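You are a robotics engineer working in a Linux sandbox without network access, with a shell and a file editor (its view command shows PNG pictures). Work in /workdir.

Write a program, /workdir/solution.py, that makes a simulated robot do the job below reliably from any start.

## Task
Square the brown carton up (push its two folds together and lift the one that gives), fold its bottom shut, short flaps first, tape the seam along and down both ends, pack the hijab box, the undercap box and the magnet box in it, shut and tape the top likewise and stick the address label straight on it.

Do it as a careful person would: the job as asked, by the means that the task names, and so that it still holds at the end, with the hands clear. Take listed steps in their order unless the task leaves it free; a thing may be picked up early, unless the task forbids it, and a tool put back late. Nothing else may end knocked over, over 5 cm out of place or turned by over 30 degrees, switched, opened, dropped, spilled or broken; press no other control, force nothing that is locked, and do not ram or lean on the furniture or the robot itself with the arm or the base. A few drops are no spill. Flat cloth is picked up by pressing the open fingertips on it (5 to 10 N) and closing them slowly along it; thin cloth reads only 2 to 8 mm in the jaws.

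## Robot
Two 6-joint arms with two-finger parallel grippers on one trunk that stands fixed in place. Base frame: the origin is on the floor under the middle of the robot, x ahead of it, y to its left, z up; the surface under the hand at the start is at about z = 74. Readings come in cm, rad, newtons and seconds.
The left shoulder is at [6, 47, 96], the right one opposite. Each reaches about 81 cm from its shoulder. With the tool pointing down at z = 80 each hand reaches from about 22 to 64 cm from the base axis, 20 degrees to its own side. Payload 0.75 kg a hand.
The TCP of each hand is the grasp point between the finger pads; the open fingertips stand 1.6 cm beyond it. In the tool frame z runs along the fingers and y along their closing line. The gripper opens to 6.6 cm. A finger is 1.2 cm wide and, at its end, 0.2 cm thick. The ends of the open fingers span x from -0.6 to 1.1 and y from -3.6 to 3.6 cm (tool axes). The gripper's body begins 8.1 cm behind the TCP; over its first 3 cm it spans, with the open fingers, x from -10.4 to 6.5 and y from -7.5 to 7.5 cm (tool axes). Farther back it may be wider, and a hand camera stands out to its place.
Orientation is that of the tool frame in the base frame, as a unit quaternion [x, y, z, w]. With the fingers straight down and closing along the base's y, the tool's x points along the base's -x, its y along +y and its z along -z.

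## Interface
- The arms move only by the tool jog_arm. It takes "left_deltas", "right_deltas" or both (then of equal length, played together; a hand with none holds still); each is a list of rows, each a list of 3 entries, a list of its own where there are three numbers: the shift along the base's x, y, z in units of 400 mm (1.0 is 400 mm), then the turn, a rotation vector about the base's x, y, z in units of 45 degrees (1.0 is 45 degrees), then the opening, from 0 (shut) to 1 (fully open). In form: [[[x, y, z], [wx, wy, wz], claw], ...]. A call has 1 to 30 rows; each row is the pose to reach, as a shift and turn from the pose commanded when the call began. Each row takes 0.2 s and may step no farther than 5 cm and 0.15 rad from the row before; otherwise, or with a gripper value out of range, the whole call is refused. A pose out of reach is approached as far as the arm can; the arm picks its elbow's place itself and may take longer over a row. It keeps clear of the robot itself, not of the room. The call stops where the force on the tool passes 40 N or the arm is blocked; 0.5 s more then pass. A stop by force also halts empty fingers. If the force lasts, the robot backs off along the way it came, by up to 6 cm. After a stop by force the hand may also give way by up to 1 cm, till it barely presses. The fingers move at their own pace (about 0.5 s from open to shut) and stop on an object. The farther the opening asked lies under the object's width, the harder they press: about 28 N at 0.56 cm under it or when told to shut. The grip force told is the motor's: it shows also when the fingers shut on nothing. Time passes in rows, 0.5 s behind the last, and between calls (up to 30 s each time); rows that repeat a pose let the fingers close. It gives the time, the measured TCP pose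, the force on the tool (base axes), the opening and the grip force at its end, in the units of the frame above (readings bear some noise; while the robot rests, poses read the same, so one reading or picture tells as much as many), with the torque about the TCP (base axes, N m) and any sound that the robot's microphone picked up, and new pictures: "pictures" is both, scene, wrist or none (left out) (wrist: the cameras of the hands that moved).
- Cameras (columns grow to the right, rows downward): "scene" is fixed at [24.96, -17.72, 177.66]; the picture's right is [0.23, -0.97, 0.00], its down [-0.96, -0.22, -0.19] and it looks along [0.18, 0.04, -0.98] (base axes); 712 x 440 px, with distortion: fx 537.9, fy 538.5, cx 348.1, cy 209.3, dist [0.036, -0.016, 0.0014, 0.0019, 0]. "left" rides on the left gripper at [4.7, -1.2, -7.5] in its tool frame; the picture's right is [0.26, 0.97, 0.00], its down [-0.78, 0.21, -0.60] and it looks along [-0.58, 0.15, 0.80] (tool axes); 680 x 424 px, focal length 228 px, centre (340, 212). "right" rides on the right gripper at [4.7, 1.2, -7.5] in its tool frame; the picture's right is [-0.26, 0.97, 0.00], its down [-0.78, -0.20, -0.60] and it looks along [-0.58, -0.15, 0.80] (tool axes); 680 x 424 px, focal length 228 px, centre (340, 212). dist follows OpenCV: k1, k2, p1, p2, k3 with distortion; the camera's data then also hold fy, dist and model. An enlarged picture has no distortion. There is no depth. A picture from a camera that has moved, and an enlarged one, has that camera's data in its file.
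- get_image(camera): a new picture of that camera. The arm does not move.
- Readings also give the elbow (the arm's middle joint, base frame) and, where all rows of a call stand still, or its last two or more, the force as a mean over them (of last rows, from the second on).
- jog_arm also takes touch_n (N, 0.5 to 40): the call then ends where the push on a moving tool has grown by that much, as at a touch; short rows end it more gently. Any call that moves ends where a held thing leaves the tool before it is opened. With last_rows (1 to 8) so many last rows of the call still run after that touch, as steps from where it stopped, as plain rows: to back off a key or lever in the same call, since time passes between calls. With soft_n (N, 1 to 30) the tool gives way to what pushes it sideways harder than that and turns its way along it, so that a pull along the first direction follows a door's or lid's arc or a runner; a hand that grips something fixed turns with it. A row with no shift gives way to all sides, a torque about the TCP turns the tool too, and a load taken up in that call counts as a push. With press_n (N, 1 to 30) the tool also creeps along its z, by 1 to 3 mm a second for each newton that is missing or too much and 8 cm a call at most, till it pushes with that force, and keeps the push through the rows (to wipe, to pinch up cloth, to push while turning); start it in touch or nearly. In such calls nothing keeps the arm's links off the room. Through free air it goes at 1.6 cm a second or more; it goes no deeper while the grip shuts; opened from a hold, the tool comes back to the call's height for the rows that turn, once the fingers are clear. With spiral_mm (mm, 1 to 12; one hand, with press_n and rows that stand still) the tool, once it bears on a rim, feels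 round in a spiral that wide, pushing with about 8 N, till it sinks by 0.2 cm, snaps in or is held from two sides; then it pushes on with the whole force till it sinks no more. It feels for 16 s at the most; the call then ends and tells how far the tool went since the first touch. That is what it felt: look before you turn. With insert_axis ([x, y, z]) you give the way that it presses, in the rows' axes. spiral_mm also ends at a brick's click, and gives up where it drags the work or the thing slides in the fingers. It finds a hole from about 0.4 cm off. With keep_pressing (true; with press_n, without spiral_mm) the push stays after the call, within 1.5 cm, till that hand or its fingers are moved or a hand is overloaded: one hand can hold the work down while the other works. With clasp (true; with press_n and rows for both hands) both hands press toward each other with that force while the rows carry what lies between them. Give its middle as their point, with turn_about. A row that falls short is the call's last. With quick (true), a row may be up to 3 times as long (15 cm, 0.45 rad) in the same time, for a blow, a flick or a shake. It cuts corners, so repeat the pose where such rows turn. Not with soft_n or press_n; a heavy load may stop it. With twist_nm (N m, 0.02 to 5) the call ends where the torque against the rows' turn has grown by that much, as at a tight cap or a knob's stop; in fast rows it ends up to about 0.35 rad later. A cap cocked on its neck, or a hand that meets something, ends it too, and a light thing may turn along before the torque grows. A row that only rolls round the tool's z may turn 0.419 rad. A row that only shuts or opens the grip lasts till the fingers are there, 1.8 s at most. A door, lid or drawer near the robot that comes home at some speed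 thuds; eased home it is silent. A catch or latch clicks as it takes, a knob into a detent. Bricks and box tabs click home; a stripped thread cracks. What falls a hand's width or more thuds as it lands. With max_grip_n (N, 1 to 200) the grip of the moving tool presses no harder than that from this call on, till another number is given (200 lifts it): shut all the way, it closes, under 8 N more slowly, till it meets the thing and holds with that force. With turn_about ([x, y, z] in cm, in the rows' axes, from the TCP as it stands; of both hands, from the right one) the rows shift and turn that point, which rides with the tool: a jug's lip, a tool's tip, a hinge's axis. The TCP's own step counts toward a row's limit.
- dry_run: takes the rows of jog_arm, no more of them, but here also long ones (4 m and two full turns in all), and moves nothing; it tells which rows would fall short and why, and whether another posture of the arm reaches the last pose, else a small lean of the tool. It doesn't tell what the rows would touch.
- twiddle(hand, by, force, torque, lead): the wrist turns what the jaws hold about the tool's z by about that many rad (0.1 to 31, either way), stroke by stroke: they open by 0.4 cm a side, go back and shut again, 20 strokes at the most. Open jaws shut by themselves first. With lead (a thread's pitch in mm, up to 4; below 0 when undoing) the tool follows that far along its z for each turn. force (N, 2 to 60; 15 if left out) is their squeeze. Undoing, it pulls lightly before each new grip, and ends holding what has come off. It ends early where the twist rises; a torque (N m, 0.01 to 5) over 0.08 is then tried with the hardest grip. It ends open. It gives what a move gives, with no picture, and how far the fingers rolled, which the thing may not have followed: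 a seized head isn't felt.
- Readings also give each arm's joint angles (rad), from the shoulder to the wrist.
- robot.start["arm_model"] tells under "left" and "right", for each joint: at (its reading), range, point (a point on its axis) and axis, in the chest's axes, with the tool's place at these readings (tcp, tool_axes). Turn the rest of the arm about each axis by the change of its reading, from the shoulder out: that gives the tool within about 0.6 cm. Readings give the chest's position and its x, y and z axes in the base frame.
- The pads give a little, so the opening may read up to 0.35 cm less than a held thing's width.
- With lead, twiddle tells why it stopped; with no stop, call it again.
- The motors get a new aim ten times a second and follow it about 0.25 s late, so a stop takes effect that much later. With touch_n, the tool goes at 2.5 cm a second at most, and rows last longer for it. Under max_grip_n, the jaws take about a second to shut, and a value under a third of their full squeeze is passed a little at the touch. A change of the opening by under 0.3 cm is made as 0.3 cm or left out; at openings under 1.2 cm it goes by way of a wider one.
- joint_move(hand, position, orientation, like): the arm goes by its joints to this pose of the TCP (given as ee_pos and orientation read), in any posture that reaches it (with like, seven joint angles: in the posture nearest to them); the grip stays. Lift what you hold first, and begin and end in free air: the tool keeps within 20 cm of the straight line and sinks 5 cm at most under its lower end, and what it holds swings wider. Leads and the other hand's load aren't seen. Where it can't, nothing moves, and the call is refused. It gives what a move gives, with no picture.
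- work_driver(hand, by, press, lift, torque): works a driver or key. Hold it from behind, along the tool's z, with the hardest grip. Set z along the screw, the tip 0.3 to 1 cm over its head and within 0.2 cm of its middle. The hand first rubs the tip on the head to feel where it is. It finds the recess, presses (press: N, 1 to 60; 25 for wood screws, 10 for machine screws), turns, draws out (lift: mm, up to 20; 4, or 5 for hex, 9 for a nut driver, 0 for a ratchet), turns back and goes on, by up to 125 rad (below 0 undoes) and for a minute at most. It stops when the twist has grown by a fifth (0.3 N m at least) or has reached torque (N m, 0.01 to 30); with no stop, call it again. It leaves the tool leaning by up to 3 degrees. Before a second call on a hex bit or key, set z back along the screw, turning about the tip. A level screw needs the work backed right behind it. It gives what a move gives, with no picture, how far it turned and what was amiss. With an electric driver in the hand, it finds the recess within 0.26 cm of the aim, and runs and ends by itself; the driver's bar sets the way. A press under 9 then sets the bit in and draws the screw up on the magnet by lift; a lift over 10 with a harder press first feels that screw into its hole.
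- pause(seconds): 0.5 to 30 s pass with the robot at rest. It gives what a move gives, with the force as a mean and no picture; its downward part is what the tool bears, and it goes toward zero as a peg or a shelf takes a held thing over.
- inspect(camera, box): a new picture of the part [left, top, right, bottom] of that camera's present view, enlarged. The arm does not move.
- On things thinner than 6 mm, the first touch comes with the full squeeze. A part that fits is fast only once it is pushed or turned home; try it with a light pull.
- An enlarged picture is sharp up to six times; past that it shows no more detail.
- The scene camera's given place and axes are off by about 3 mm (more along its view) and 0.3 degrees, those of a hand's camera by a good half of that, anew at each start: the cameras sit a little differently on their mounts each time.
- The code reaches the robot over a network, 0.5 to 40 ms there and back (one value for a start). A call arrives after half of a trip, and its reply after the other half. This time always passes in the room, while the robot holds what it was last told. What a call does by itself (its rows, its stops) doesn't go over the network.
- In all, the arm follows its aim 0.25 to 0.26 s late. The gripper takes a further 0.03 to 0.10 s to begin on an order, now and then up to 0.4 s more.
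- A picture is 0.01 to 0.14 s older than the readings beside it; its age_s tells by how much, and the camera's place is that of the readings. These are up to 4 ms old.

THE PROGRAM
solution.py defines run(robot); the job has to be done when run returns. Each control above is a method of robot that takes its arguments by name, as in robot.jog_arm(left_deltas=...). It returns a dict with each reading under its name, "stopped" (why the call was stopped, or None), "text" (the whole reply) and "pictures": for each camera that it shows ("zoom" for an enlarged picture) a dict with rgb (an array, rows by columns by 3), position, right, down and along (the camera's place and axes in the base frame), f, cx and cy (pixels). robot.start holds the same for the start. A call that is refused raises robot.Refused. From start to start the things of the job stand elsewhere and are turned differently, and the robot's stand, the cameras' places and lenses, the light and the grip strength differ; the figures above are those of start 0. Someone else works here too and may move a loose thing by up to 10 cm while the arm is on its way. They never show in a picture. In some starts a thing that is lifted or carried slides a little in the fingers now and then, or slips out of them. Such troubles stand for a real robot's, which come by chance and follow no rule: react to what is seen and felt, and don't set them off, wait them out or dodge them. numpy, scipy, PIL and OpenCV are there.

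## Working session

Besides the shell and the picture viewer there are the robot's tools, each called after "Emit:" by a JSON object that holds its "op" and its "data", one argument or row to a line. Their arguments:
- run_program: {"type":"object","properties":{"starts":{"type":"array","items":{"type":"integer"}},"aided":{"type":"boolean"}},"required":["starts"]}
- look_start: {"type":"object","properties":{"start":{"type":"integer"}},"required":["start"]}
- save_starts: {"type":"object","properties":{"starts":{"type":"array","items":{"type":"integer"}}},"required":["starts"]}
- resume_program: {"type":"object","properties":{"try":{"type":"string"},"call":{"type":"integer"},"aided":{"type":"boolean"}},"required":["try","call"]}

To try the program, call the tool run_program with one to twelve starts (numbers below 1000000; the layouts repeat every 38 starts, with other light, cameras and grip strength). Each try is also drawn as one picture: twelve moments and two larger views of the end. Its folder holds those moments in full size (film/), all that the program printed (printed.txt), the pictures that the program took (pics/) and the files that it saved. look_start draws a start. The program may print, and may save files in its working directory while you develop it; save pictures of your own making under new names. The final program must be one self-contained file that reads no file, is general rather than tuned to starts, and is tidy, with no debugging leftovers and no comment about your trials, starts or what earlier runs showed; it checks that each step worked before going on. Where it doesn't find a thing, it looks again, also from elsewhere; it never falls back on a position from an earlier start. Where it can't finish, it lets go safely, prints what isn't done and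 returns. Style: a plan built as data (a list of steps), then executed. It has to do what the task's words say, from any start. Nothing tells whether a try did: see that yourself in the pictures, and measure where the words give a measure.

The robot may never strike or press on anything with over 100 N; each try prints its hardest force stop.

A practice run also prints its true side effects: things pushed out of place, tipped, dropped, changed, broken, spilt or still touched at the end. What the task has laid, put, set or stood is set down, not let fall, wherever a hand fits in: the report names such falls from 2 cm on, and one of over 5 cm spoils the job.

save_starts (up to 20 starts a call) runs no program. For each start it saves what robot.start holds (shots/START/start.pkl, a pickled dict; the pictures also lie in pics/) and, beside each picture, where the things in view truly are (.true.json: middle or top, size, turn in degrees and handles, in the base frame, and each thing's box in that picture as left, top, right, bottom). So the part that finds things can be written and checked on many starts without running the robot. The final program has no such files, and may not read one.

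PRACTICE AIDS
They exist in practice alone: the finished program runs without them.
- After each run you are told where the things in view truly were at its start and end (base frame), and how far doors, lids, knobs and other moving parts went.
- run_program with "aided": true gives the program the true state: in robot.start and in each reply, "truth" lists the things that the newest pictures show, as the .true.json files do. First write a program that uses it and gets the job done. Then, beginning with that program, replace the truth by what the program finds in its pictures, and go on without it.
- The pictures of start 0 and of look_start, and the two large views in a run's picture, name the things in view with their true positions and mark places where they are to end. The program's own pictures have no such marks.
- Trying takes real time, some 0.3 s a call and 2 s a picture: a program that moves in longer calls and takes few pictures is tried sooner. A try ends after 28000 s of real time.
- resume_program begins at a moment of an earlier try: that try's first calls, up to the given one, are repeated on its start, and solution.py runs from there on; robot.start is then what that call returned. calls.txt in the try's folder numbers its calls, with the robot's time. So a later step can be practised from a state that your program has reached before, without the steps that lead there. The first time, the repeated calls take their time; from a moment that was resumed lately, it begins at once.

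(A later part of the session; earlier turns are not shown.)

Emit:
{"op": "resume_program", "data": {
  "try": "056_start22",
  "call": 119,
  "aided": true
}}

```text
start 22: the program ran to its end; ended at 285 s after 47 calls; force stops 0; side effects: swap carton back bottom is still touched; swap gun is still touched; picture: runs/057_start22/film.png
truly, at the start (base frame, cm): brown carton middle [38.6, -7.2, 74.2], turned -85.0 degrees; hijab box middle [48.9, 30.0, 75.9], turned -92.0 degrees; brown carton inside top [34.2, -7.5, 81.8], turned -85.0 degrees; undercap box middle [47.6, 11.6, 75.7], turned 17.0 degrees; magnet box middle [34.1, 22.8, 75.3], turned -104.0 degrees; address label middle [60.0, 24.3, 81.5], turned -60.0 degrees; rung bracket middle [38.3, 40.5, 76.1], turned -90.0 degrees; brown carton left bottom flap middle [29.9, -4.4, 74.8], turned to 0.0 degrees (shut 90.0, open 0.0); brown carton front bottom flap middle [29.8, -7.9, 74.2], turned to 0.0 degrees (shut 90.0, open 0.0); rung bracket middle [44.1, 40.5, 76.1], turned -86.0 degrees; brown carton left wall middle [38.4, -3.7, 74.8], turned to 2.0 degrees (shut 90.0, open 0.0); rung bracket middle [32.5, 40.5, 76.1], turned -94.0 degrees; rung bracket middle [49.9, 40.5, 76.1], turned -94.0 degrees; brown carton back bottom flap middle [31.0, -22.8, 75.1], turned to 0.0 degrees (shut 90.0, open 0.0); brown carton back wall middle [39.9, -22.1, 75.1], turned to 178.0 degrees (shut 90.0, open 0.0); rung middle [46.5, 45.7, 75.9], turned 0.0 degrees
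truly, at the end (base frame, cm): brown carton middle [34.0, -13.7, 86.6], turned -53.0 degrees; hijab box middle [48.9, 30.0, 75.9], turned -92.0 degrees; brown carton inside top [40.1, -9.1, 91.1], turned -53.0 degrees; undercap box middle [47.6, 11.6, 75.7], turned 17.0 degrees; magnet box middle [34.1, 22.8, 75.3], turned -104.0 degrees; address label middle [60.0, 24.3, 81.5], turned -60.0 degrees; brown carton back bottom flap middle [43.2, -6.7, 91.7], turned to 90.5 degrees (shut 90.0, open 0.0); red tape gun middle [29.8, 1.9, 110.9], turned -48.0 degrees; brown carton back wall middle [46.2, -4.4, 86.6], turned to 90.2 degrees (shut 90.0, open 0.0); brown carton left bottom flap middle [35.6, -3.2, 90.9], turned to 96.1 degrees (shut 90.0, open 0.0); brown carton front bottom flap middle [37.0, -11.4, 91.8], turned to 89.3 degrees (shut 90.0, open 0.0); brown carton left wall middle [33.3, -0.2, 86.6], turned to 89.8 degrees (shut 90.0, open 0.0); brown carton right bottom flap middle [44.6, -14.9, 91.0], turned to 95.3 degrees (shut 90.0, open 0.0); brown carton back top flap middle [46.2, -4.5, 77.8], turned to 0.6 degrees (shut 90.0, open 0.0); brown carton right wall middle [46.9, -18.0, 86.6], turned to 89.8 degrees (shut 90.0, open 0.0); brown carton left top flap middle [33.4, -0.3, 78.1], turned to 1.2 degrees (shut 90.0, open 0.0)
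truly, parts that move: brown carton left bottom flap turns from 90 (shut) to 0 (open) degrees: 0 at the start, 0 to 96.1 on the way, 96.1 at the end; brown carton front bottom flap turns from 90 (shut) to 0 (open) degrees: 0 at the start, 0 to 89.3 on the way, 89.3 at the end; brown carton left wall turns from 90 (shut) to 0 (open) degrees: 2 at the start, 2 to 92.4 on the way, 89.8 at the end; brown carton back bottom flap turns from 90 (shut) to 0 (open) degrees: 0 at the start, 0 to 90.7 on the way, 90.5 at the end; brown carton back wall turns from 90 (shut) to 0 (open) degrees: 178 at the start, 87.6 to 178 on the way, 90.2 at the end; brown carton right wall turns from 90 (shut) to 0 (open) degrees: 90 at the start, 89.5 to 92.4 on the way, 89.8 at the end; brown carton right bottom flap turns from 90 (shut) to 0 (open) degrees: 95.2 at the start, 95.2 to 95.8 on the way, 95.3 at the end; brown carton right top flap turns from 90 (shut) to 0 (open) degrees: 0 at the start, 0 to 0 on the way, 0 at the end
   posture left [ 1.1  0.1  1.7 -0.2  0.6  0.3] m0.83 w0.31 s16
t=246 l p=[35.2 -2.5 93.6] e=[-0.3 -0.2 -0.6] eR=[-0.  1.  0.] F=[-2.  2. 25.] op=6.59 
e [ 0.2 -0.5 -0.2] near fk [15.2 -0.9 -5. ] true [16.8 -0.9 -5.3] beta -45 3 F [ 3. -1.  2.] c [40.3 -9.6] -51 [90, 85, 0, 2] 
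e [0.9 0.8 0.1] press fk [10.5 -1.9 -5.3] true [12.3 -1.6 -5.9] beta -42 -1 F [ 12.  -2. -13.] c [40.2 -9.6] -51 [90, 85, 0] 
e [0.2 0.5 0.9] up fk [10.3 -1.7 -3.6] true [12.3 -1.2 -4.4] beta -40 0 F [  4.  -5. -16.] c [40.2 -9.6] -51 [90, 85, 0] heard: rip
e [ 0.3 -0.9 -1.1] up fk [10.2 -0.2  0.8] true [12.1  0.2  0.1] beta -43 2 F [  6.  -4. -13.] c [40.2 -9.6] -51 [90, 85, 0, 2] 
e [-0.3 -0.  -0.9] over fk [ 9.1 -1.   3.4] true [10.8 -1.   2.9] beta -18 -1 F [13.  3. -6.] c [40.2 -9.6] -52 [90, 85, 0, 2] 
e [-2.3  0.8  0.5] land fk [10.3 -1.8  1. ] true [11.9 -1.9  0.5] beta 7 -4 F [11.  5. -6.] c [40.2 -9.6] -52 [90, 85, 0, 2] 
e [-4.7  0.2  0.4] top fk [ 8.  -1.5  0.6] true [11.7 -0.6  0.5] beta 28 -2 F [ -2. -15.  -4.] c [40.3 -9.2] -52 [91, 86, 0, 2] heard: rip
e [-0.6 -0.2 -0.4] top fk [ 0.1 -0.7  1.4] true [4.  1.  1.3] beta 25 3 F [-4. -8.  2.] c [40.1 -9.1] -53 [91, 89, 1, 2] heard: rip
t=267 l p=[44.  -2.  92.4] e=[-0.6 -0.5  0.4] eR=[-3.  3.  1.] F=[ 9. -6. 18.] op=0.0 
e [0.3 0.3 0.3] top2 fk [-6.9 -1.   0.7] true [-3.1  0.6  1.2] beta 37 1 F [ -2. -12.  -2.] c [40.1 -9.1] -52 [91, 89, 1] heard: rip
e [0.6 0.3 0.9] top2 fk [-11.9  -1.    0.1] true [-9.1  1.2  1.3] beta 54 2 F [ -0. -15.  -2.] c [40.1 -9.1] -52 [91, 89, 1] 
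e [-1.  -1.9 -2.5] edge fk [-13.3   1.3   2.3] true [-12.5   2.7   1.9] beta 68 4 F [ -0. -18.  -0.] c [40.1 -9.1] -52 [91, 89, 1] heard: snap
e [-4.8 -1.2 -3. ] wall fk [-9.2  0.5  1.6] true [-8.4  1.8  1.2] beta 72 0 F [-0.  3. -3.] c [40.1 -9.1] -52 [91, 89, 1] 
e [-5.4  0.  -5.6] down fk [-3.8 -0.8 -0.1] true [-2.2  0.6  1.1] beta 83 0 F [ 2. 16. -2.] c [40.1 -9.1] -52 [91, 89, 1] heard: rip
e [-5.9 -0.5 -5.7] cut50 fk [-3.3 -0.4 -0. ] true [-1.3  0.8  1.2] beta 73 1 F [ 1. 15. -3.] c [40.1 -9.1] -52 [91, 89, 1] heard: rip
e [-6.4 -0.4 -5.9] cut42 fk [-2.8 -0.5  0.2] true [-0.6  0.4  1.2] beta 66 2 F [ 0. 14. -1.] c [40.1 -9.1] -52 [91, 89, 1] 
e [-7.  -0.2 -6. ] cut34 fk [-2.2 -0.6  0.3] true [0.2 0.2 1.2] beta 59 3 F [ 0. 12.  3.] c [40.1 -9.1] -52 [90, 89, 1] heard: rip
e [-1.4  1.2 -2. ] off fk [-10.3  -1.8   5.8] true [-9.4 -0.7  5.1] beta 41 3 F [ -1.   3. -11.] c [40.1 -9.1] -52 [90, 89, 1] heard: rip
```

```bash
cd /workdir; ls; ls dev; wc -l dev/*.py; cat solution.py
```

```text
dev
pics
runs
shots
solution.py
start0
v
__pycache__
fr.py
fr2.py
kin.py
layouts.py
lib0.py
lib1.py
mont.py
st.py
t1.py
t2.py
t3.py
t4.py
t5.py
t6.py
t7.py
vis0.py
x_flap.py
x_gun.py
x_open.py
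x_work.py
   16 dev/fr.py
   18 dev/fr2.py
   40 dev/kin.py
   27 dev/layouts.py
  126 dev/lib0.py
  108 dev/lib1.py
   23 dev/mont.py
   13 dev/st.py
   10 dev/t1.py
   18 dev/t2.py
   13 dev/t3.py
   17 dev/t4.py
   17 dev/t5.py
    7 dev/t6.py
    8 dev/t7.py
   16 dev/vis0.py
   48 dev/x_flap.py
   43 dev/x_gun.py
   56 dev/x_open.py
  192 dev/x_work.py
  816 total
import sys; sys.path.insert(0,'/workdir/dev')
from x_work import *
def run(robot):
    robot.start.update(robot.pause(seconds=.5))
    b=Bot(robot); b.load('/workdir/runs/056_start22/state.pkl'); zt=91.85; H=flipped(7,-3.4); armed(b,H)
    c,u=V(40.1,-9.6,74),hd(-53.5); n=np.cross(Z,u)
    hold1(b,c,u,zt,-7.5,12)
    tape_pass(b,H,c,u,zt,V(1,.6,-.3))
    b.save(); r=look(b); zoom_scene(robot,r['pictures']['scene'],c+16*Z,12)
```

```bash
cd /workdir/dev; cat lib0.py; cat lib1.py; cat kin.py
```

```text
import time, math, json
import numpy as np, cv2
from scipy.spatial.transform import Rotation as Rot, Slerp
np.set_printoptions(precision=2, suppress=True, linewidth=160)
X,Y,Z=np.eye(3)
def unit(v):
    v=np.asarray(v,float); return v/np.linalg.norm(v)
def rot(axis,deg): return Rot.from_rotvec(unit(axis)*math.radians(deg)).as_matrix()
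def rv(R): return Rot.from_matrix(R).as_rotvec()
def frame(z,y):
    z=unit(z); y=np.asarray(y,float); y=unit(y-z*(y@z)); return np.column_stack([np.cross(y,z),y,z])
DOWN=frame(-Z,Y)
def V(*a): return np.array(a,float)

class Rob:
    def __init__(s,robot,cmd=None):
        s.r=robot; s.last=robot.start; s.cmd={}; s.grip={}
        for h in('left','right'):
            s.cmd[h]=s.pose(h); s.grip[h]=1.0 if s.last[h+'_opening']>6.4 else 0.0
        s.t0=time.time()
    def pose(s,h):
        return V(*s.last[h+'_ee_pos']),Rot.from_quat(s.last[h+'_orientation']).as_matrix()
    def force(s,h): return V(*s.last[h+'_contact_force'])
    def play(s,paths,speed=3.0,turn=0.12,hold=0,verbose=True,**kw):
        """paths: hand -> list of (p,R,grip); all the same length; None keeps."""
        cur={h:(s.cmd[h][0],s.cmd[h][1],s.grip[h]) for h in paths}
        rows={h:[] for h in paths}
        n=len(next(iter(paths.values())))
        for i in range(n):
            tgt={}
            k=1
            for h in paths:
                w=list(paths[h][i])+[None]*3
                p=cur[h][0] if w[0] is None else V(*w[0]); R=cur[h][1] if w[1] is None else w[1]; g=cur[h][2] if w[2] is None else w[2]
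                tgt[h]=(p,R,g)
                k=max(k,math.ceil(np.linalg.norm(p-cur[h][0])/speed-1e-6),math.ceil(np.linalg.norm(rv(R@cur[h][1].T))/turn-1e-6))
            for h in paths:
                p0,R0,g0=cur[h]; p,R,g=tgt[h]; d=rv(R@R0.T)
                for j in range(1,k+1):
                    rows[h].append((p0+(p-p0)*j/k,Rot.from_rotvec(d*j/k).as_matrix()@R0,g))
            cur=tgt
        for h in paths: rows[h]+= [rows[h][-1]]*hold
        N=len(next(iter(rows.values())))
        i=0
        while i<N:
            j=min(N,i+30)
            while any(np.linalg.norm(rv(rows[h][m][1]@s.cmd[h][1].T))>3.0 for h in paths for m in range(i,j)): j-=1
            a={h+'_deltas':[[list((p-s.cmd[h][0])/40),list(rv(R@s.cmd[h][1].T)/(math.pi/4)),float(g)] for p,R,g in rows[h][i:j]] for h in paths}
            t=time.time()
            s.last=s.r.jog_arm(**a,**kw)
            for h in paths:
                s.cmd[h]=rows[h][j-1][:2]; s.grip[h]=rows[h][j-1][2]
            if s.last['stopped']:
                for h in paths: s.cmd[h]=s.pose(h)
            if verbose: s.report(paths,time.time()-t)
            if s.last['stopped']: return False
            i=j
        return True
    def report(s,hands,dt=0):
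        for h in hands:
            p,R=s.pose(h)
            print(f"t={s.last['time']:.1f} ({dt:.1f}s) {h[0]} p={p} e={p-s.cmd[h][0]} eR={np.degrees(rv(R@s.cmd[h][1].T)).round(1)} F={s.force(h).round(1)} op={s.last[h+'_opening']}", (s.last['stopped'] or '')[:110], extra(s.last))
    def go(s,h,p=None,R=None,g=None,**kw): return s.play({h:[(p,R,g)]},**kw)
    def save(s,name='cmd.json'):
        json.dump({h:[s.cmd[h][0].tolist(),s.cmd[h][1].tolist(),s.grip[h]] for h in s.cmd},open(name,'w'))
    def load(s,name):
        d=json.load(open(name))
        for h in d: s.cmd[h]=(V(*d[h][0]),np.array(d[h][1])); s.grip[h]=d[h][2]
    def zoom(s,cam,pt,half):
        """zoom picture round a world point"""
        c=s.cams[cam] if hasattr(s,'cams') else None
KNOWN=('time','left_','right_','chest','left joints allow','right joints allow','stop')
def extra(r):
    return ' | '.join(l for l in r['text'].split('\n') if l and not l.startswith(KNOWN))
def project(c,P):
    d=np.atleast_2d(P)-c['position']; z=d@c['along']; x=d@c['right']/z; y=d@c['down']/z
    if 'dist' in c:
        k1,k2,p1,p2,k3=c['dist']; r2=x*x+y*y; g=1+k1*r2+k2*r2**2+k3*r2**3
        x,y=x*g+2*p1*x*y+p2*(r2+2*x*x), y*g+p1*(r2+2*y*y)+2*p2*x*y
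    return np.stack([c['cx']+c['f']*x,c['cy']+c.get('fy',c['f'])*y],-1)
def zoom_scene(robot,cam,pt,half):
    u,v=project(cam,V(*pt))[0]; r=cam['f']*half/((V(*pt)-cam['position'])@cam['along'])
    H,W=440,712
    box=[max(0,u-r*1.6),max(0,v-r),min(W,u+r*1.6),min(H,v+r)]
    return robot.inspect(camera='scene',box=[int(b) for b in box])
def truth(r,pre='brown'):
    for t in r.get('truth') or []:
        if pre in t['name']: print('   ',t['name'],{k:v for k,v in t.items() if k in('centre','yaw','tilt','now','top','foot_top_z')})
def walls(r):
    o=[]
    for t in r.get('truth') or []:
        if t['name']=='brown carton': o.append(f"C{t['centre']} yaw{t['yaw']} tilt{t['tilt']}")
        elif 'brown' in t['name'] and 'now' in t: o.append(''.join(w[0].upper() if i==0 else w[0] for i,w in enumerate(t['name'].split()[2:])) .replace('f','',0)+f"={t['now']:.0f}")
    print('     ',' '.join(sorted(o)))
def lean(d,tilt,roll=0):
    """tool leaning its fingers toward d, natural roll (camera under)"""
    d=unit(d); z=-Z*math.cos(math.radians(tilt))+d*math.sin(math.radians(tilt))
    return frame(z,np.cross(Z,d))@rot(Z,roll)
def tip(p,R): return V(*p)-1.6*R[:,2]
def hd(deg): return V(math.cos(math.radians(deg)),math.sin(math.radians(deg)),0)
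from kin import *
def T(r,name):
    for t in r.get('truth') or []:
        if t['name']==name: return t
def wall_angle(r):
    for t in r.get('truth') or []:
        if t['name'] in('brown carton left wall','brown carton right wall'): return t['now']
        if t['name']=='brown carton back wall': return 180-t['now']
CAM={'left':(V(4.7,-1.2,-7.5),V(.26,.97,0),V(-.78,.21,-.6),V(-.58,.15,.8)),'right':(V(4.7,1.2,-7.5),V(-.26,.97,0),V(-.78,-.2,-.6),V(-.58,-.15,.8))}
def wcam(b,h):
    p,R=b.pose(h); c=CAM[h]
    return dict(position=p+R@c[0],right=R@unit(c[1]),down=R@unit(c[2]),along=R@unit(c[3]),f=228.,cx=340.,cy=212.)
def zoom_wrist(b,h,pt,half):
    u,v=project(wcam(b,h),V(*pt))[0]
    return b.r.inspect(camera=h,box=[int(max(0,u-half*1.6)),int(max(0,v-half)),int(min(680,u+half*1.6)),int(min(424,v+half))])
def look(b):
    r=b.r.get_image(camera='scene'); return r
def carton(r):
    t=T(r,'brown carton')
    if t: return V(*t['centre']),t['yaw'],t['tilt']
    t=T(r,'brown carton left wall')
    return None
def settle(b,hs,n=1):
    """hs: hand->target position; corrects the command by the measured error"""
    for _ in range(n):
        b.play({h:[(b.cmd[h][0]+np.clip(p-b.pose(h)[0],-1.5,1.5),None,None)] for h,p in hs.items()},verbose=False)
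from lib0 import *
import pickle
DRAG=V(2.2,10,6,3.5,4,3)/1000; SAG=V(.5,-6,-3.5,0,0,0)/1000
LOG=[]
HANDS=('left','right'); STIFF=V(60,265,227,12,40,10)*100
class Bot:
    def __init__(s,robot):
        s.r=robot; s.last=robot.start; s.goal={}; s.cmd={}; s.grip={}; s.q={}; s.drag={}; s.bias={}; s.push={}; s.trim={}; s.point={h:0*Z for h in HANDS}; s.cargo={h:(0,0*Z) for h in HANDS}
        for h in HANDS:
            s.sync(h); s.grip[h]=min(1.,s.last[h+'_opening']/6.59)
        s.verbose=False
    def pose(s,h): return V(*s.last[h+'_ee_pos']),Rot.from_quat(s.last[h+'_orientation']).as_matrix()
    def tip(s,h): p,R=s.pose(h); return p+1.6*R[:,2]
    def force(s,h): return V(*s.last[h+'_contact_force'])
    def qm(s,h): return ik(h,*s.pose(h),joints(s.last,h))[0]
    def sync(s,h):
        s.goal[h]=s.cmd[h]=s.pose(h); s.q[h]=s.qm(h); s.drag[h]=np.zeros(6); s.bias[h]=SAG.copy(); s.push[h]=np.zeros(3); s.trim[h]=np.zeros(6)
    def play(s,paths,speed=4.0,turn=0.12,hold=0,free=False,**kw):
        cur={h:(*s.goal[h],s.grip[h],s.push[h]) for h in paths}; rows={h:[] for h in paths}
        for i in range(len(next(iter(paths.values())))):
            tgt={}; k=1
            for h in paths:
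                w=list(paths[h][i])+[None]*4
                tgt[h]=tuple(c if x is None else x for c,x in zip(cur[h],w))
                k=max(k,math.ceil(np.linalg.norm(tgt[h][0]-cur[h][0])/speed-1e-6),math.ceil(np.linalg.norm(rv(tgt[h][1]@cur[h][1].T))/turn-1e-6),math.ceil(np.linalg.norm(tgt[h][3]-cur[h][3])/2.5))
            for h in paths:
                p0,R0,g0,f0=cur[h]; p,R,g,f=tgt[h]; d=rv(R@R0.T)
                rows[h]+=[(p0+(p-p0)*j/k,Rot.from_rotvec(d*j/k).as_matrix()@R0,g,f0+(f-f0)*j/k) for j in range(1,k+1)]
            cur=tgt
        for h in paths: rows[h]+=[rows[h][-1]]*hold
        N=len(next(iter(rows.values()))); i=0
        while i<N:
            a={h:[] for h in paths}; base=dict(s.cmd); j=i
            while j<N and len(a[h])<27 and all(np.linalg.norm(rv(rows[h][j][1]@base[h][1].T))<2.8 for h in paths):
                nxt={}
                for h in paths:
                    p,R,g,f=rows[h][j]; s.push[h]=f; q,slack=ik(h,p,R,s.q[h])
                    if slack<0 or (q<LO).any() or (q>HI).any(): s.warn(h,q,slack)
                    s.drag[h]=np.clip(s.drag[h]+(q-s.q[h])/.003,-1,1); s.q[h]=q
                    J=jac(h,q); W,at=s.cargo[h]; wr=np.r_[f+W*Z,np.cross(R@s.point[h],f)+np.cross(R@at,W*Z)]; t=s.trim[h]+J@(DRAG*(1+W/12)*s.drag[h]+s.bias[h]+J.T@wr/STIFF)
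                    nxt[h]=(p+t[:3],Rot.from_rotvec(t[3:]).as_matrix()@R); s.goal[h]=(p,R); s.grip[h]=g
                k=max(max(math.ceil(np.linalg.norm(nxt[h][0]-s.cmd[h][0])/4.9),math.ceil(np.linalg.norm(rv(nxt[h][1]@s.cmd[h][1].T))/.148),1) for h in paths)
                for h in paths:
                    p0,R0=s.cmd[h]; d=rv(nxt[h][1]@R0.T)
                    for m in range(1,k+1):
                        p=p0+(nxt[h][0]-p0)*m/k; R=Rot.from_rotvec(d*m/k).as_matrix()@R0
                        a[h].append([((p-base[h][0])/40).tolist(),(rv(R@base[h][1].T)/(math.pi/4)).tolist(),float(s.grip[h])])
                    s.cmd[h]=nxt[h]
                j+=1
            s.last=s.r.jog_arm(**{h+'_deltas':a[h] for h in paths},**kw); i=j
            LOG.append({h:(s.cmd[h],s.goal[h],s.pose(h),joints(s.last,h),s.drag[h].copy(),s.force(h),V(*s.last[h+'_moment'])) for h in paths})
            if 'out of reach' in s.last['text']:
                print('   REACH',extra(s.last)[:200])
                for h in paths: s.sync(h)
                return False
            if s.last['stopped']:
                print('   STOP',s.last['stopped'][:150])
                for h in HANDS: s.sync(h)
                return False
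            if s.verbose: s.report(paths)
        if free:
            for h in paths:
                p,R=s.pose(h); s.trim[h]=s.trim[h]+.8*np.r_[np.clip(s.goal[h][0]-p,-1.5,1.5),np.clip(rv(s.goal[h][1]@R.T),-.06,.06)]
        return True
    def warn(s,h,q,slack):
        if getattr(s,'_w',None)!=s.last['time']: print('   WARN',h,q,round(slack,1)); s._w=s.last['time']
    def go(s,h,p=None,R=None,g=None,f=None,**kw): return s.play({h:[(p,R,g,f)]},**kw)
    def by(s,h,d,**kw): return s.go(h,s.goal[h][0]+d,**kw)
    def settle(s,*hs,n=1):
        for _ in range(n): s.play({h:[()] for h in hs or HANDS},free=True)
    def exact(s,h,axis=Z,tol=.06,n=8):
        for _ in range(n):
            e=s.err(h)@axis
            if abs(e)<tol: return True
            eq=np.r_[np.linalg.solve(jac(h,s.q[h])[:3,:3],e*axis),0,0,0]
            flip=(eq*s.drag[h]<0)&(np.abs(eq)>.001)
            s.drag[h]=np.where(flip,np.sign(eq)*.5,s.drag[h]); s.bias[h]=s.bias[h]+eq
            s.play({h:[()]})
        return False
    def err(s,h): p,R=s.pose(h); return s.goal[h][0]-p+(s.goal[h][1]-R)@s.point[h]
    def report(s,hands=HANDS):
        for h in hands:
            p,R=s.pose(h)
            print(f"t={s.last['time']:.0f} {h[0]} p={p.round(1)} e={s.err(h).round(1)} eR={np.degrees(rv(s.goal[h][1]@R.T)).round(0)} F={s.force(h).round(0)} op={s.last[h+'_opening']}",extra(s.last))
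    def save(s,name='state.pkl'): pickle.dump((s.goal,s.cmd,s.grip,s.q,s.drag,s.bias,s.push),open(name,'wb'))
    def load(s,name): s.goal,s.cmd,s.grip,s.q,s.drag,s.bias,s.push=(pickle.load(open(name,"rb"))+(s.push,))[:7]

def low(R,g):
    o=[1.6*R[:,2]+s*g*3.3*R[:,1] for s in(1,-1)]
    return 1.6*R[:,2] if abs(R[2,1])<.05 else min(o,key=lambda v:v[2])
def cart(r):
    t=T(r,'brown carton')
    if t: c=V(*t['centre']); c[2]=74; return c,t['yaw']
    t=T(r,'brown carton back wall'); a=t['axis']; yaw=math.degrees(math.atan2(a[1],a[0]))%180; yaw=(yaw-90) if yaw<90 else yaw-270
    c=V(*t['pivot'])-26*hd(yaw); c[2]=74; return c,yaw
def drag(b,to,yaw2):
    b.play({'left':[(V(30,30,100),DOWN)],'right':[(V(28,-50,100),DOWN,1)]})
    c,yaw=cart(look(b)); m=c+7.5*hd(yaw); m2=to+7.5*hd(yaw2)
    R=lean(hd(yaw+180),0); R2=lean(hd(yaw2+180),0)
    b.play({'right':[(m+9*Z,R,1),(m+5*Z,R,1)]},free=True); b.go('right',m+2.2*Z,speed=.8)
    b.go('right',m2+2.2*Z,R2,speed=1,turn=.05); F=b.force('right'); b.by('right',8*Z)
    b.go('right',V(28,-50,100),DOWN); return look(b)

def aim(h,eye,target,upv=Z):
    """tool pose that puts the hand camera at eye, looking at target, camera under the fingers"""
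    a=unit(target-eye); rt=unit(np.cross(upv,a)); c=CAM[h]
    Ct=np.column_stack([unit(c[1]),np.cross(unit(c[3]),unit(c[1])),unit(c[3])]); R=np.column_stack([rt,np.cross(a,rt),a])@Ct.T
    R=Rot.from_matrix(R).as_matrix(); return eye-R@c[0],R
import math, numpy as np
SH={'left':np.array([6,47,96.]),'right':np.array([6,-47,96.])}
SG={'left':-1,'right':1}
L1=math.hypot(30,6); A1=math.atan2(6,30); L2=30.0; L3=20.0
LO=np.array([-3.05,-1.81,0.035,-3.05,-1.83,-3.05]); HI=np.array([3.05,1.22,3.10,3.05,2.19,3.05])
def Rz(a): c,s=math.cos(a),math.sin(a); return np.array([[c,-s,0],[s,c,0],[0,0,1]])
def Ry(a): c,s=math.cos(a),math.sin(a); return np.array([[c,0,s],[0,1,0],[-s,0,c]])
def ik(h,p,R,near=None):
    w=np.asarray(p)-L3*R[:,2]-SH[h]; a=math.atan2(w[1],w[0]); r=math.hypot(w[0],w[1]); d=math.hypot(r,w[2])
    slack=L1+L2-d; d=min(d,L1+L2-1e-6)
    el=math.acos((d*d-L1*L1-L2*L2)/(2*L1*L2))
    q2=math.atan2(r,w[2])-math.atan2(L2*math.sin(el),L1+L2*math.cos(el))-A1; q4=el+A1
    M=(Rz(a)@Ry(q2+q4)).T@R; b=math.acos(np.clip(M[2,2],-1,1)); q5=math.atan2(M[1,2],M[0,2]); q7=math.atan2(M[2,1],-M[2,0])
    s=SG[h]; wrap=lambda x:(x+math.pi)%(2*math.pi)-math.pi
    sols=[np.array([s*a,q2,q4,s*q5,b,s*q7]),np.array([s*a,q2,q4,s*wrap(q5+math.pi),-b,s*wrap(q7+math.pi)])]
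    if near is None: return sols[0],slack
    for q in sols:
        for i in(3,5): q[i]=near[i]+wrap(q[i]-near[i])
    return min(sols,key=lambda q:np.abs(q-near).sum()),slack
def joints(r,h): return np.delete(np.array(r[h+'_joint angles']),2)
def links(h,q):
    R1=Rz(SG[h]*q[0]); e=SH[h]+R1@Ry(q[1])@[6,0,30]; return e,e+R1@Ry(q[1]+q[2])@[0,0,30]
def fk(h,q):
    s=SG[h]; R1=Rz(s*q[0]); e=SH[h]+R1@Ry(q[1])@[6,0,30]; R3=R1@Ry(q[1]+q[2]); w=e+R3@[0,0,30]
    R=R3@Rz(s*q[3])@Ry(q[4])@Rz(s*q[5]); return w+L3*R[:,2],R
def jac(h,q):
    """6x6 geometric jacobian at the TCP (cm, rad)"""
    s=SG[h]; R1=Rz(s*q[0]); e=SH[h]+R1@Ry(q[1])@[6,0,30]; R3=R1@Ry(q[1]+q[2]); w=e+R3@[0,0,30]
    R4=R3@Rz(s*q[3]); R5=R4@Ry(q[4]); p=w+L3*R5[:,2]
    ax=[s*R1[:,2],R1[:,1],R1[:,1],s*R3[:,2],R4[:,1],s*R5[:,2]]; at=[SH[h],SH[h],e,w,w,w]
    return np.array([np.r_[np.cross(a,p-o),a] for a,o in zip(ax,at)]).T
def branches(h,p,R):
    q,slack=ik(h,p,R); w=lambda x:(x+math.pi)%(2*math.pi)-math.pi
    return [q,np.array([q[0],q[1],q[2],w(q[3]+math.pi),-q[4],w(q[5]+math.pi)])]
def follow(h,poses,q):
    """joint path along the poses from posture q; returns path, margin to limits, least wrist bend, least slack"""
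    Q=[];sl=99
    for p,R in poses:
        q,s=ik(h,p,R,q); Q.append(q); sl=min(sl,s)
    Q=np.array(Q); return Q,min((Q-LO).min(),(HI-Q).min()),np.abs(Q[:,4]).min(),sl
```

```bash
cd /workdir/dev; cat x_open.py; cat x_flap.py; cat x_gun.py
```

```text
from lib1 import *
def rep(b,tag):
      r=look(b); t=T(r,'brown carton')
      print(tag,f"a={wall_angle(r)} t{t and t['tilt']} c={t and t['centre']} F{b.force('right').round(0)} e={b.err('right').round(1)}"); return r
def square(b,tops=(135,)):
  r=drag(b,V(41,-13,74),-90)
  for rh in[.88,.8,.96,.88]:
    c,yaw=cart(r); u=hd(yaw); n=np.cross(Z,u); A=c-11*u-1*n; C=c+26*u-1*n
    RL=lean(u,36,-90); RR=lean(-u,20,90); a=A-1*u-low(RL,0); cc=C+1.2*u-low(RR,.6)
    b.play({'left':[(a+7*Z,RL,0),(a+1.5*Z,RL,0)],'right':[(cc+7*Z,RR,.6),(cc+1.5*Z,RR,.6)]},free=True)
    b.settle()
    b.play({h:[(b.goal[h][0]-2.1*Z,None,None)] for h in HANDS},speed=.6)
    pL=b.pose('left')[0]; pR=b.pose('right')[0]
    b.play({'left':[(pL-.3*Z,)],'right':[(pR+rh*Z,)]},speed=.7)
    for k in range(3): b.by('right',-.65*u); b.exact('right')
    b.by('right',-1.8*u,speed=.7)
    rep(b,'push'); C0=b.pose('right')[0]; B=C0-15*u-.52*Z
    arc=lambda th,pre: B+(15-pre)*(u*math.cos(math.radians(th))+Z*math.sin(math.radians(th)))
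    b.go('right',arc(14,1.8),speed=.6)
    b.go('right',arc(14,0)-4*u,speed=.6); r=rep(b,'ramp')
    if wall_angle(r)>5: break
    b.play({'left':[(pL+.5*Z,),(pL-1*u+8*Z,)],'right':[(pR+1*Z,),(pR+1*u+8*Z,)]},speed=1.5); r=look(b)
  b.play({'right':[(arc(th,pre)-.5*u,) for th,pre in((25,2.8),(40,2.2),(60,1.4),(75,1.3),(86,1.3))]},speed=1.2)
  b.play({'left':[(b.goal['left'][0]-2*u+1*Z,),(b.goal['left'][0]-14*u+14*Z,)]})
  b.play({'right':[(arc(t,1.3),) for t in range(95,134,4)]+[(arc(134,1.2),)]},speed=1.5); rep(b,134)
  b.last=b.r.pause(seconds=30); rep(b,'held')
  b.play({'right':[(arc(t,0),) for t in range(130,89,-10)]+[(arc(85,-1.5),),(arc(80,-6),)]},speed=1.5)
  rep(b,'free'); b.last=b.r.pause(seconds=20)
  home(b); return rep(b,'free')
def home(b):
    b.play({'left':[(V(28,25,104),lean(-Y,30),.6)],'right':[(V(28,-42,104),lean(Y,10),.6)]})
def parts(r):
    o={}
    for t in r.get('truth') or []:
        if t['name'].startswith('brown'): o[t['name'][13:] or 'front wall']=t
    return o
def show(r,tag=''):
    p=parts(r); print(tag,' '.join(f"{''.join(w[0] for w in k.split())}={t['now']:.0f}" for k,t in sorted(p.items()) if 'now' in t),[(k[0],t['centre']) for k,t in p.items() if k.endswith('wall')][:2],[(t['yaw'],t['tilt']) for k,t in p.items() if k=='front wall'])
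def clasp(m,u,ph,pre,t0=25,off=0):
    """both hands' poses round the middle m"""
    o={}
    for h,d in(('left',u),('right',-u)):
        R=rot(-u,ph)@lean(d,90-t0*math.cos(math.radians(ph))); o[h]=(m-(11.35-pre)*d-1.6*R[:,2],R,1)
    return o
def both(b,ws,**kw): return b.play({h:[w[h] for w in ws] for h in HANDS},**kw)
def standup(b,r,to):
    c,yaw=cart(r); u=hd(yaw); m=c+7.85*Z
    both(b,[clasp(m+14*Z,u,0,-6),clasp(m,u,0,-2)],free=True); b.settle()
    both(b,[clasp(m,u,0,1.8)],speed=1); b.report()
    hi=V(*to[:2],74+16.3)
    both(b,[clasp(m+8*Z,u,0,1.8),clasp(hi,-Y,0,1.8)],speed=2); show(look(b),'lift')
    both(b,[clasp(hi,-Y,ph,1.8) for ph in range(10,91,10)]); show(look(b),'turned'); b.report()
    lo=V(*to[:2],74+12.5)
    both(b,[clasp(lo,-Y,90,1.8)],speed=1); b.report()
    both(b,[clasp(lo,-Y,90,-3)],speed=1.5); show(look(b),'let go')
    both(b,[clasp(lo+14*Z,-Y,0,-8)])
from x_open import *
def sc(d): return math.sin(math.radians(d)),math.cos(math.radians(d))
def standing(r):
    """centre (z=74) and axis u (pointing right) of a standing carton"""
    p=parts(r); cs=[]; u=None
    for k,t in p.items():
        if k.endswith('flap') and 'axis' in t:
            a=V(*t['axis']); a[2]=0; a=unit(a)
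            u=a if k.split()[0] in('front','back') else np.cross(a,Z)
            u=u*np.sign(-u[1]); break
    if 'inside' in p: c=V(*p['inside']['top'])
    else:
        for a,b_ in(('left','right'),('front','back')):
            l=[[V(*t['pivot']) for k,t in p.items() if k.startswith(s) and k.endswith('flap')] for s in(a,b_)]
            if l[0] and l[1]: c=(l[0][0]+l[1][0])/2
    c[2]=74; return c,u
def short(c,u,zh,th,r=5.3,clear=.3):
    o={}
    for h,d in(('left',u),('right',-u)):
        s,k=sc(th); tip=c+(zh-74)*Z-11.1*d+r*(s*d+k*Z)+clear*(-k*d+s*Z)
        R=lean(d,np.interp(th,[0,85,135,160],[50,42,18,12])); o[h]=(tip-1.6*R[:,2],R,0)
    return o
def up(w,d): return {h:(w[h][0]+d,)+tuple(w[h][1:]) for h in w}
def long_(c,u,zh,th,r=5.5,clear=.5):
    o={}; n=np.cross(Z,u)
    for h,d,e,roll in(('left',u,n,-90),('right',-u,-n,90)):
        s,k=sc(th); tip=c+(zh-74)*Z-7.7*e+r*(s*e+k*Z)+(-k*e*clear+s*Z*.1)
        R=lean(d+.3*e*np.interp(th,[0,90],[1,.3]),42,roll); o[h]=(tip-1.6*R[:,2],R,0)
    return o
def crease_pose(c,u,zh,inw,upw,g=1,tilt=20,off=3):
    o={}; n=np.cross(Z,u); R=lean(n,tilt)
    for h,d in(('left',u),('right',-u)):
        o[h]=(c+(zh-74+upw)*Z+(inw-11.1)*d+off*n-1.6*R[:,2],R,g)
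    return o
def crease(b,c,u,zh,angle=150):
    P=lambda *a,**k: crease_pose(c,u,zh,*a,**k)
    both(b,[P(-7,11),P(-7,6)],free=True); b.settle()
    both(b,[P(-3.4,5.5),P(-1,4.5),P(1,2.7),P(1.6,.5),P(1.4,-3.4)],speed=1.5); show(look(b),'down'); b.report()
    w={h:.55+(zh-b.tip(h)[2])*math.tan(math.radians(180-angle)) for h in HANDS}; print(w)
    both(b,[{h:P(w[h]/2-.2,-3.4,(6.6+(w[h]-6.6)*k)/6.6)[h] for h in HANDS} for k in(.3,.6,1)],hold=4); show(look(b),'pinch'); b.report()
    b.last=b.r.pause(seconds=12); show(look(b),'held')
    both(b,[P(1.2,-3.4,1)],hold=2); both(b,[P(1.2,2,1),P(-6,11,1)],speed=2); show(look(b),'free')
def fold_long(b,c,u,zh):
    both(b,[up(long_(c,u,zh,-20),6*Z),long_(c,u,zh,-20)],free=True); b.settle()
    for a,e in((-10,30),(40,70),(80,100)):
        both(b,[long_(c,u,zh,t) for t in range(a,e+1,10)],speed=1.5); show(look(b),e); print(b.err('left').round(1),b.err('right').round(1))
    b.last=b.r.pause(seconds=15); show(look(b),'held')
    both(b,[long_(c,u,zh,t) for t in range(80,29,-10)],speed=1.5); show(look(b),'back')
from x_flap import *
ROLLER=V(14.2,-5.0,0); 
def gframe(yaw): return np.column_stack([hd(yaw),hd(yaw+90),Z])
def hold_in_gun(tilt,a=-5): return V(a,-1.8,-.3),lean(X,tilt)
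def use_frame(u,beta):
    """gun upright, travelling along -u; beta>0 tips its top toward the travel"""
    n=np.cross(Z,u); return rot(n,-beta)@np.column_stack([-Z,u,-n])
def tool_at(roller,Rg,hold,ROLLER=ROLLER): return roller+Rg@(hold[0]-ROLLER),Rg@hold[1]
def swing(b,h,p,R,n=12,**kw):
    q0=b.q[h]; q1=ik(h,p,R)[0]
    return b.play({h:[fk(h,q0+(q1-q0)*k/n) for k in range(1,n+1)]},**kw)
def gun(r):
    t=T(r,'red tape gun'); return t and (t['centre'],t['yaw'],t['tilt'],t.get('handles'))
def take_gun(b,G,yaw,H):
    Rg=gframe(yaw); p=G+Rg@H[0]; R=Rg@H[1]
    b.play({'right':[(p+14*Z,R,1),(p+5*Z,R,1)]},free=True); b.settle('right')
    b.go('right',p,R,speed=1.5); b.settle('right'); b.report(['right'])
    b.go('right',g=0,hold=4,max_grip_n=200); b.report(['right']); print(b.last['right_gripper_force'])
    b.go('right',p+4*Z,speed=1); b.report(['right']); print(gun(b.r.get_image(camera='right')))
    b.go('right',p+24*Z-6*X,speed=2)
def hold_flaps(b,c,u,zt,s=-6,F=10):
    R=lean(u,45); p=c+s*u+(zt-74)*Z-1.6*R[:,2]
    b.play({'left':[(p+11*Z-6*u,R,1),(p+7*Z,R,1)]},free=True); b.settle('left')
    b.go('left',p,f=-F*Z,speed=1); b.report(['left'])
def roller_now(b,H):
    p,R=b.pose('right'); Rg=R@H[1].T; return p+Rg@(ROLLER-H[0])
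def carry(b,H,ws,**kw):
    """ws: roller place, gun frame, push"""
    o=[]
    for q,Rg,f in ws:
        p,R=tool_at(q,Rg,H); o.append((p,R,None,f))
    return b.play({'right':o},**kw)

def roller_true(r,n):
    t=T(r,'red tape gun')
    if not t: return None
    c=V(*t['centre']); d=unit(c-V(*t['handles'][0])); w=unit(-n+d*(d@n)); a=rot(w,-10.9)@d; l=np.cross(w,a)
    return c+14.2*a-5*l,a
def local(c,u,zt,p): n=np.cross(Z,u); return V((p-c)@u,(p-c)@n,p[2]-zt).round(1)
def gstate(b,H,zt,tag=''):
    r=look(b); c,u=standing(r); n=np.cross(Z,u); rt=roller_true(r,n) or roller_true(b.r.get_image(camera='right'),n); p=parts(r)
    print(tag,'fk',local(c,u,zt,roller_now(b,H)),'true',rt and local(c,u,zt,rt[0]),'beta',rt and round(math.degrees(math.asin(rt[1]@u))),rt and round(math.degrees(math.asin(rt[1]@n))),'F',b.force('right').round(0),'c',c[:2],round(math.degrees(math.atan2(u[1],u[0]))),[round(t['now']) for k,t in p.items() if k.split()[0] in('front','back') and k.endswith('flap')],extra(b.last))
    return r
```

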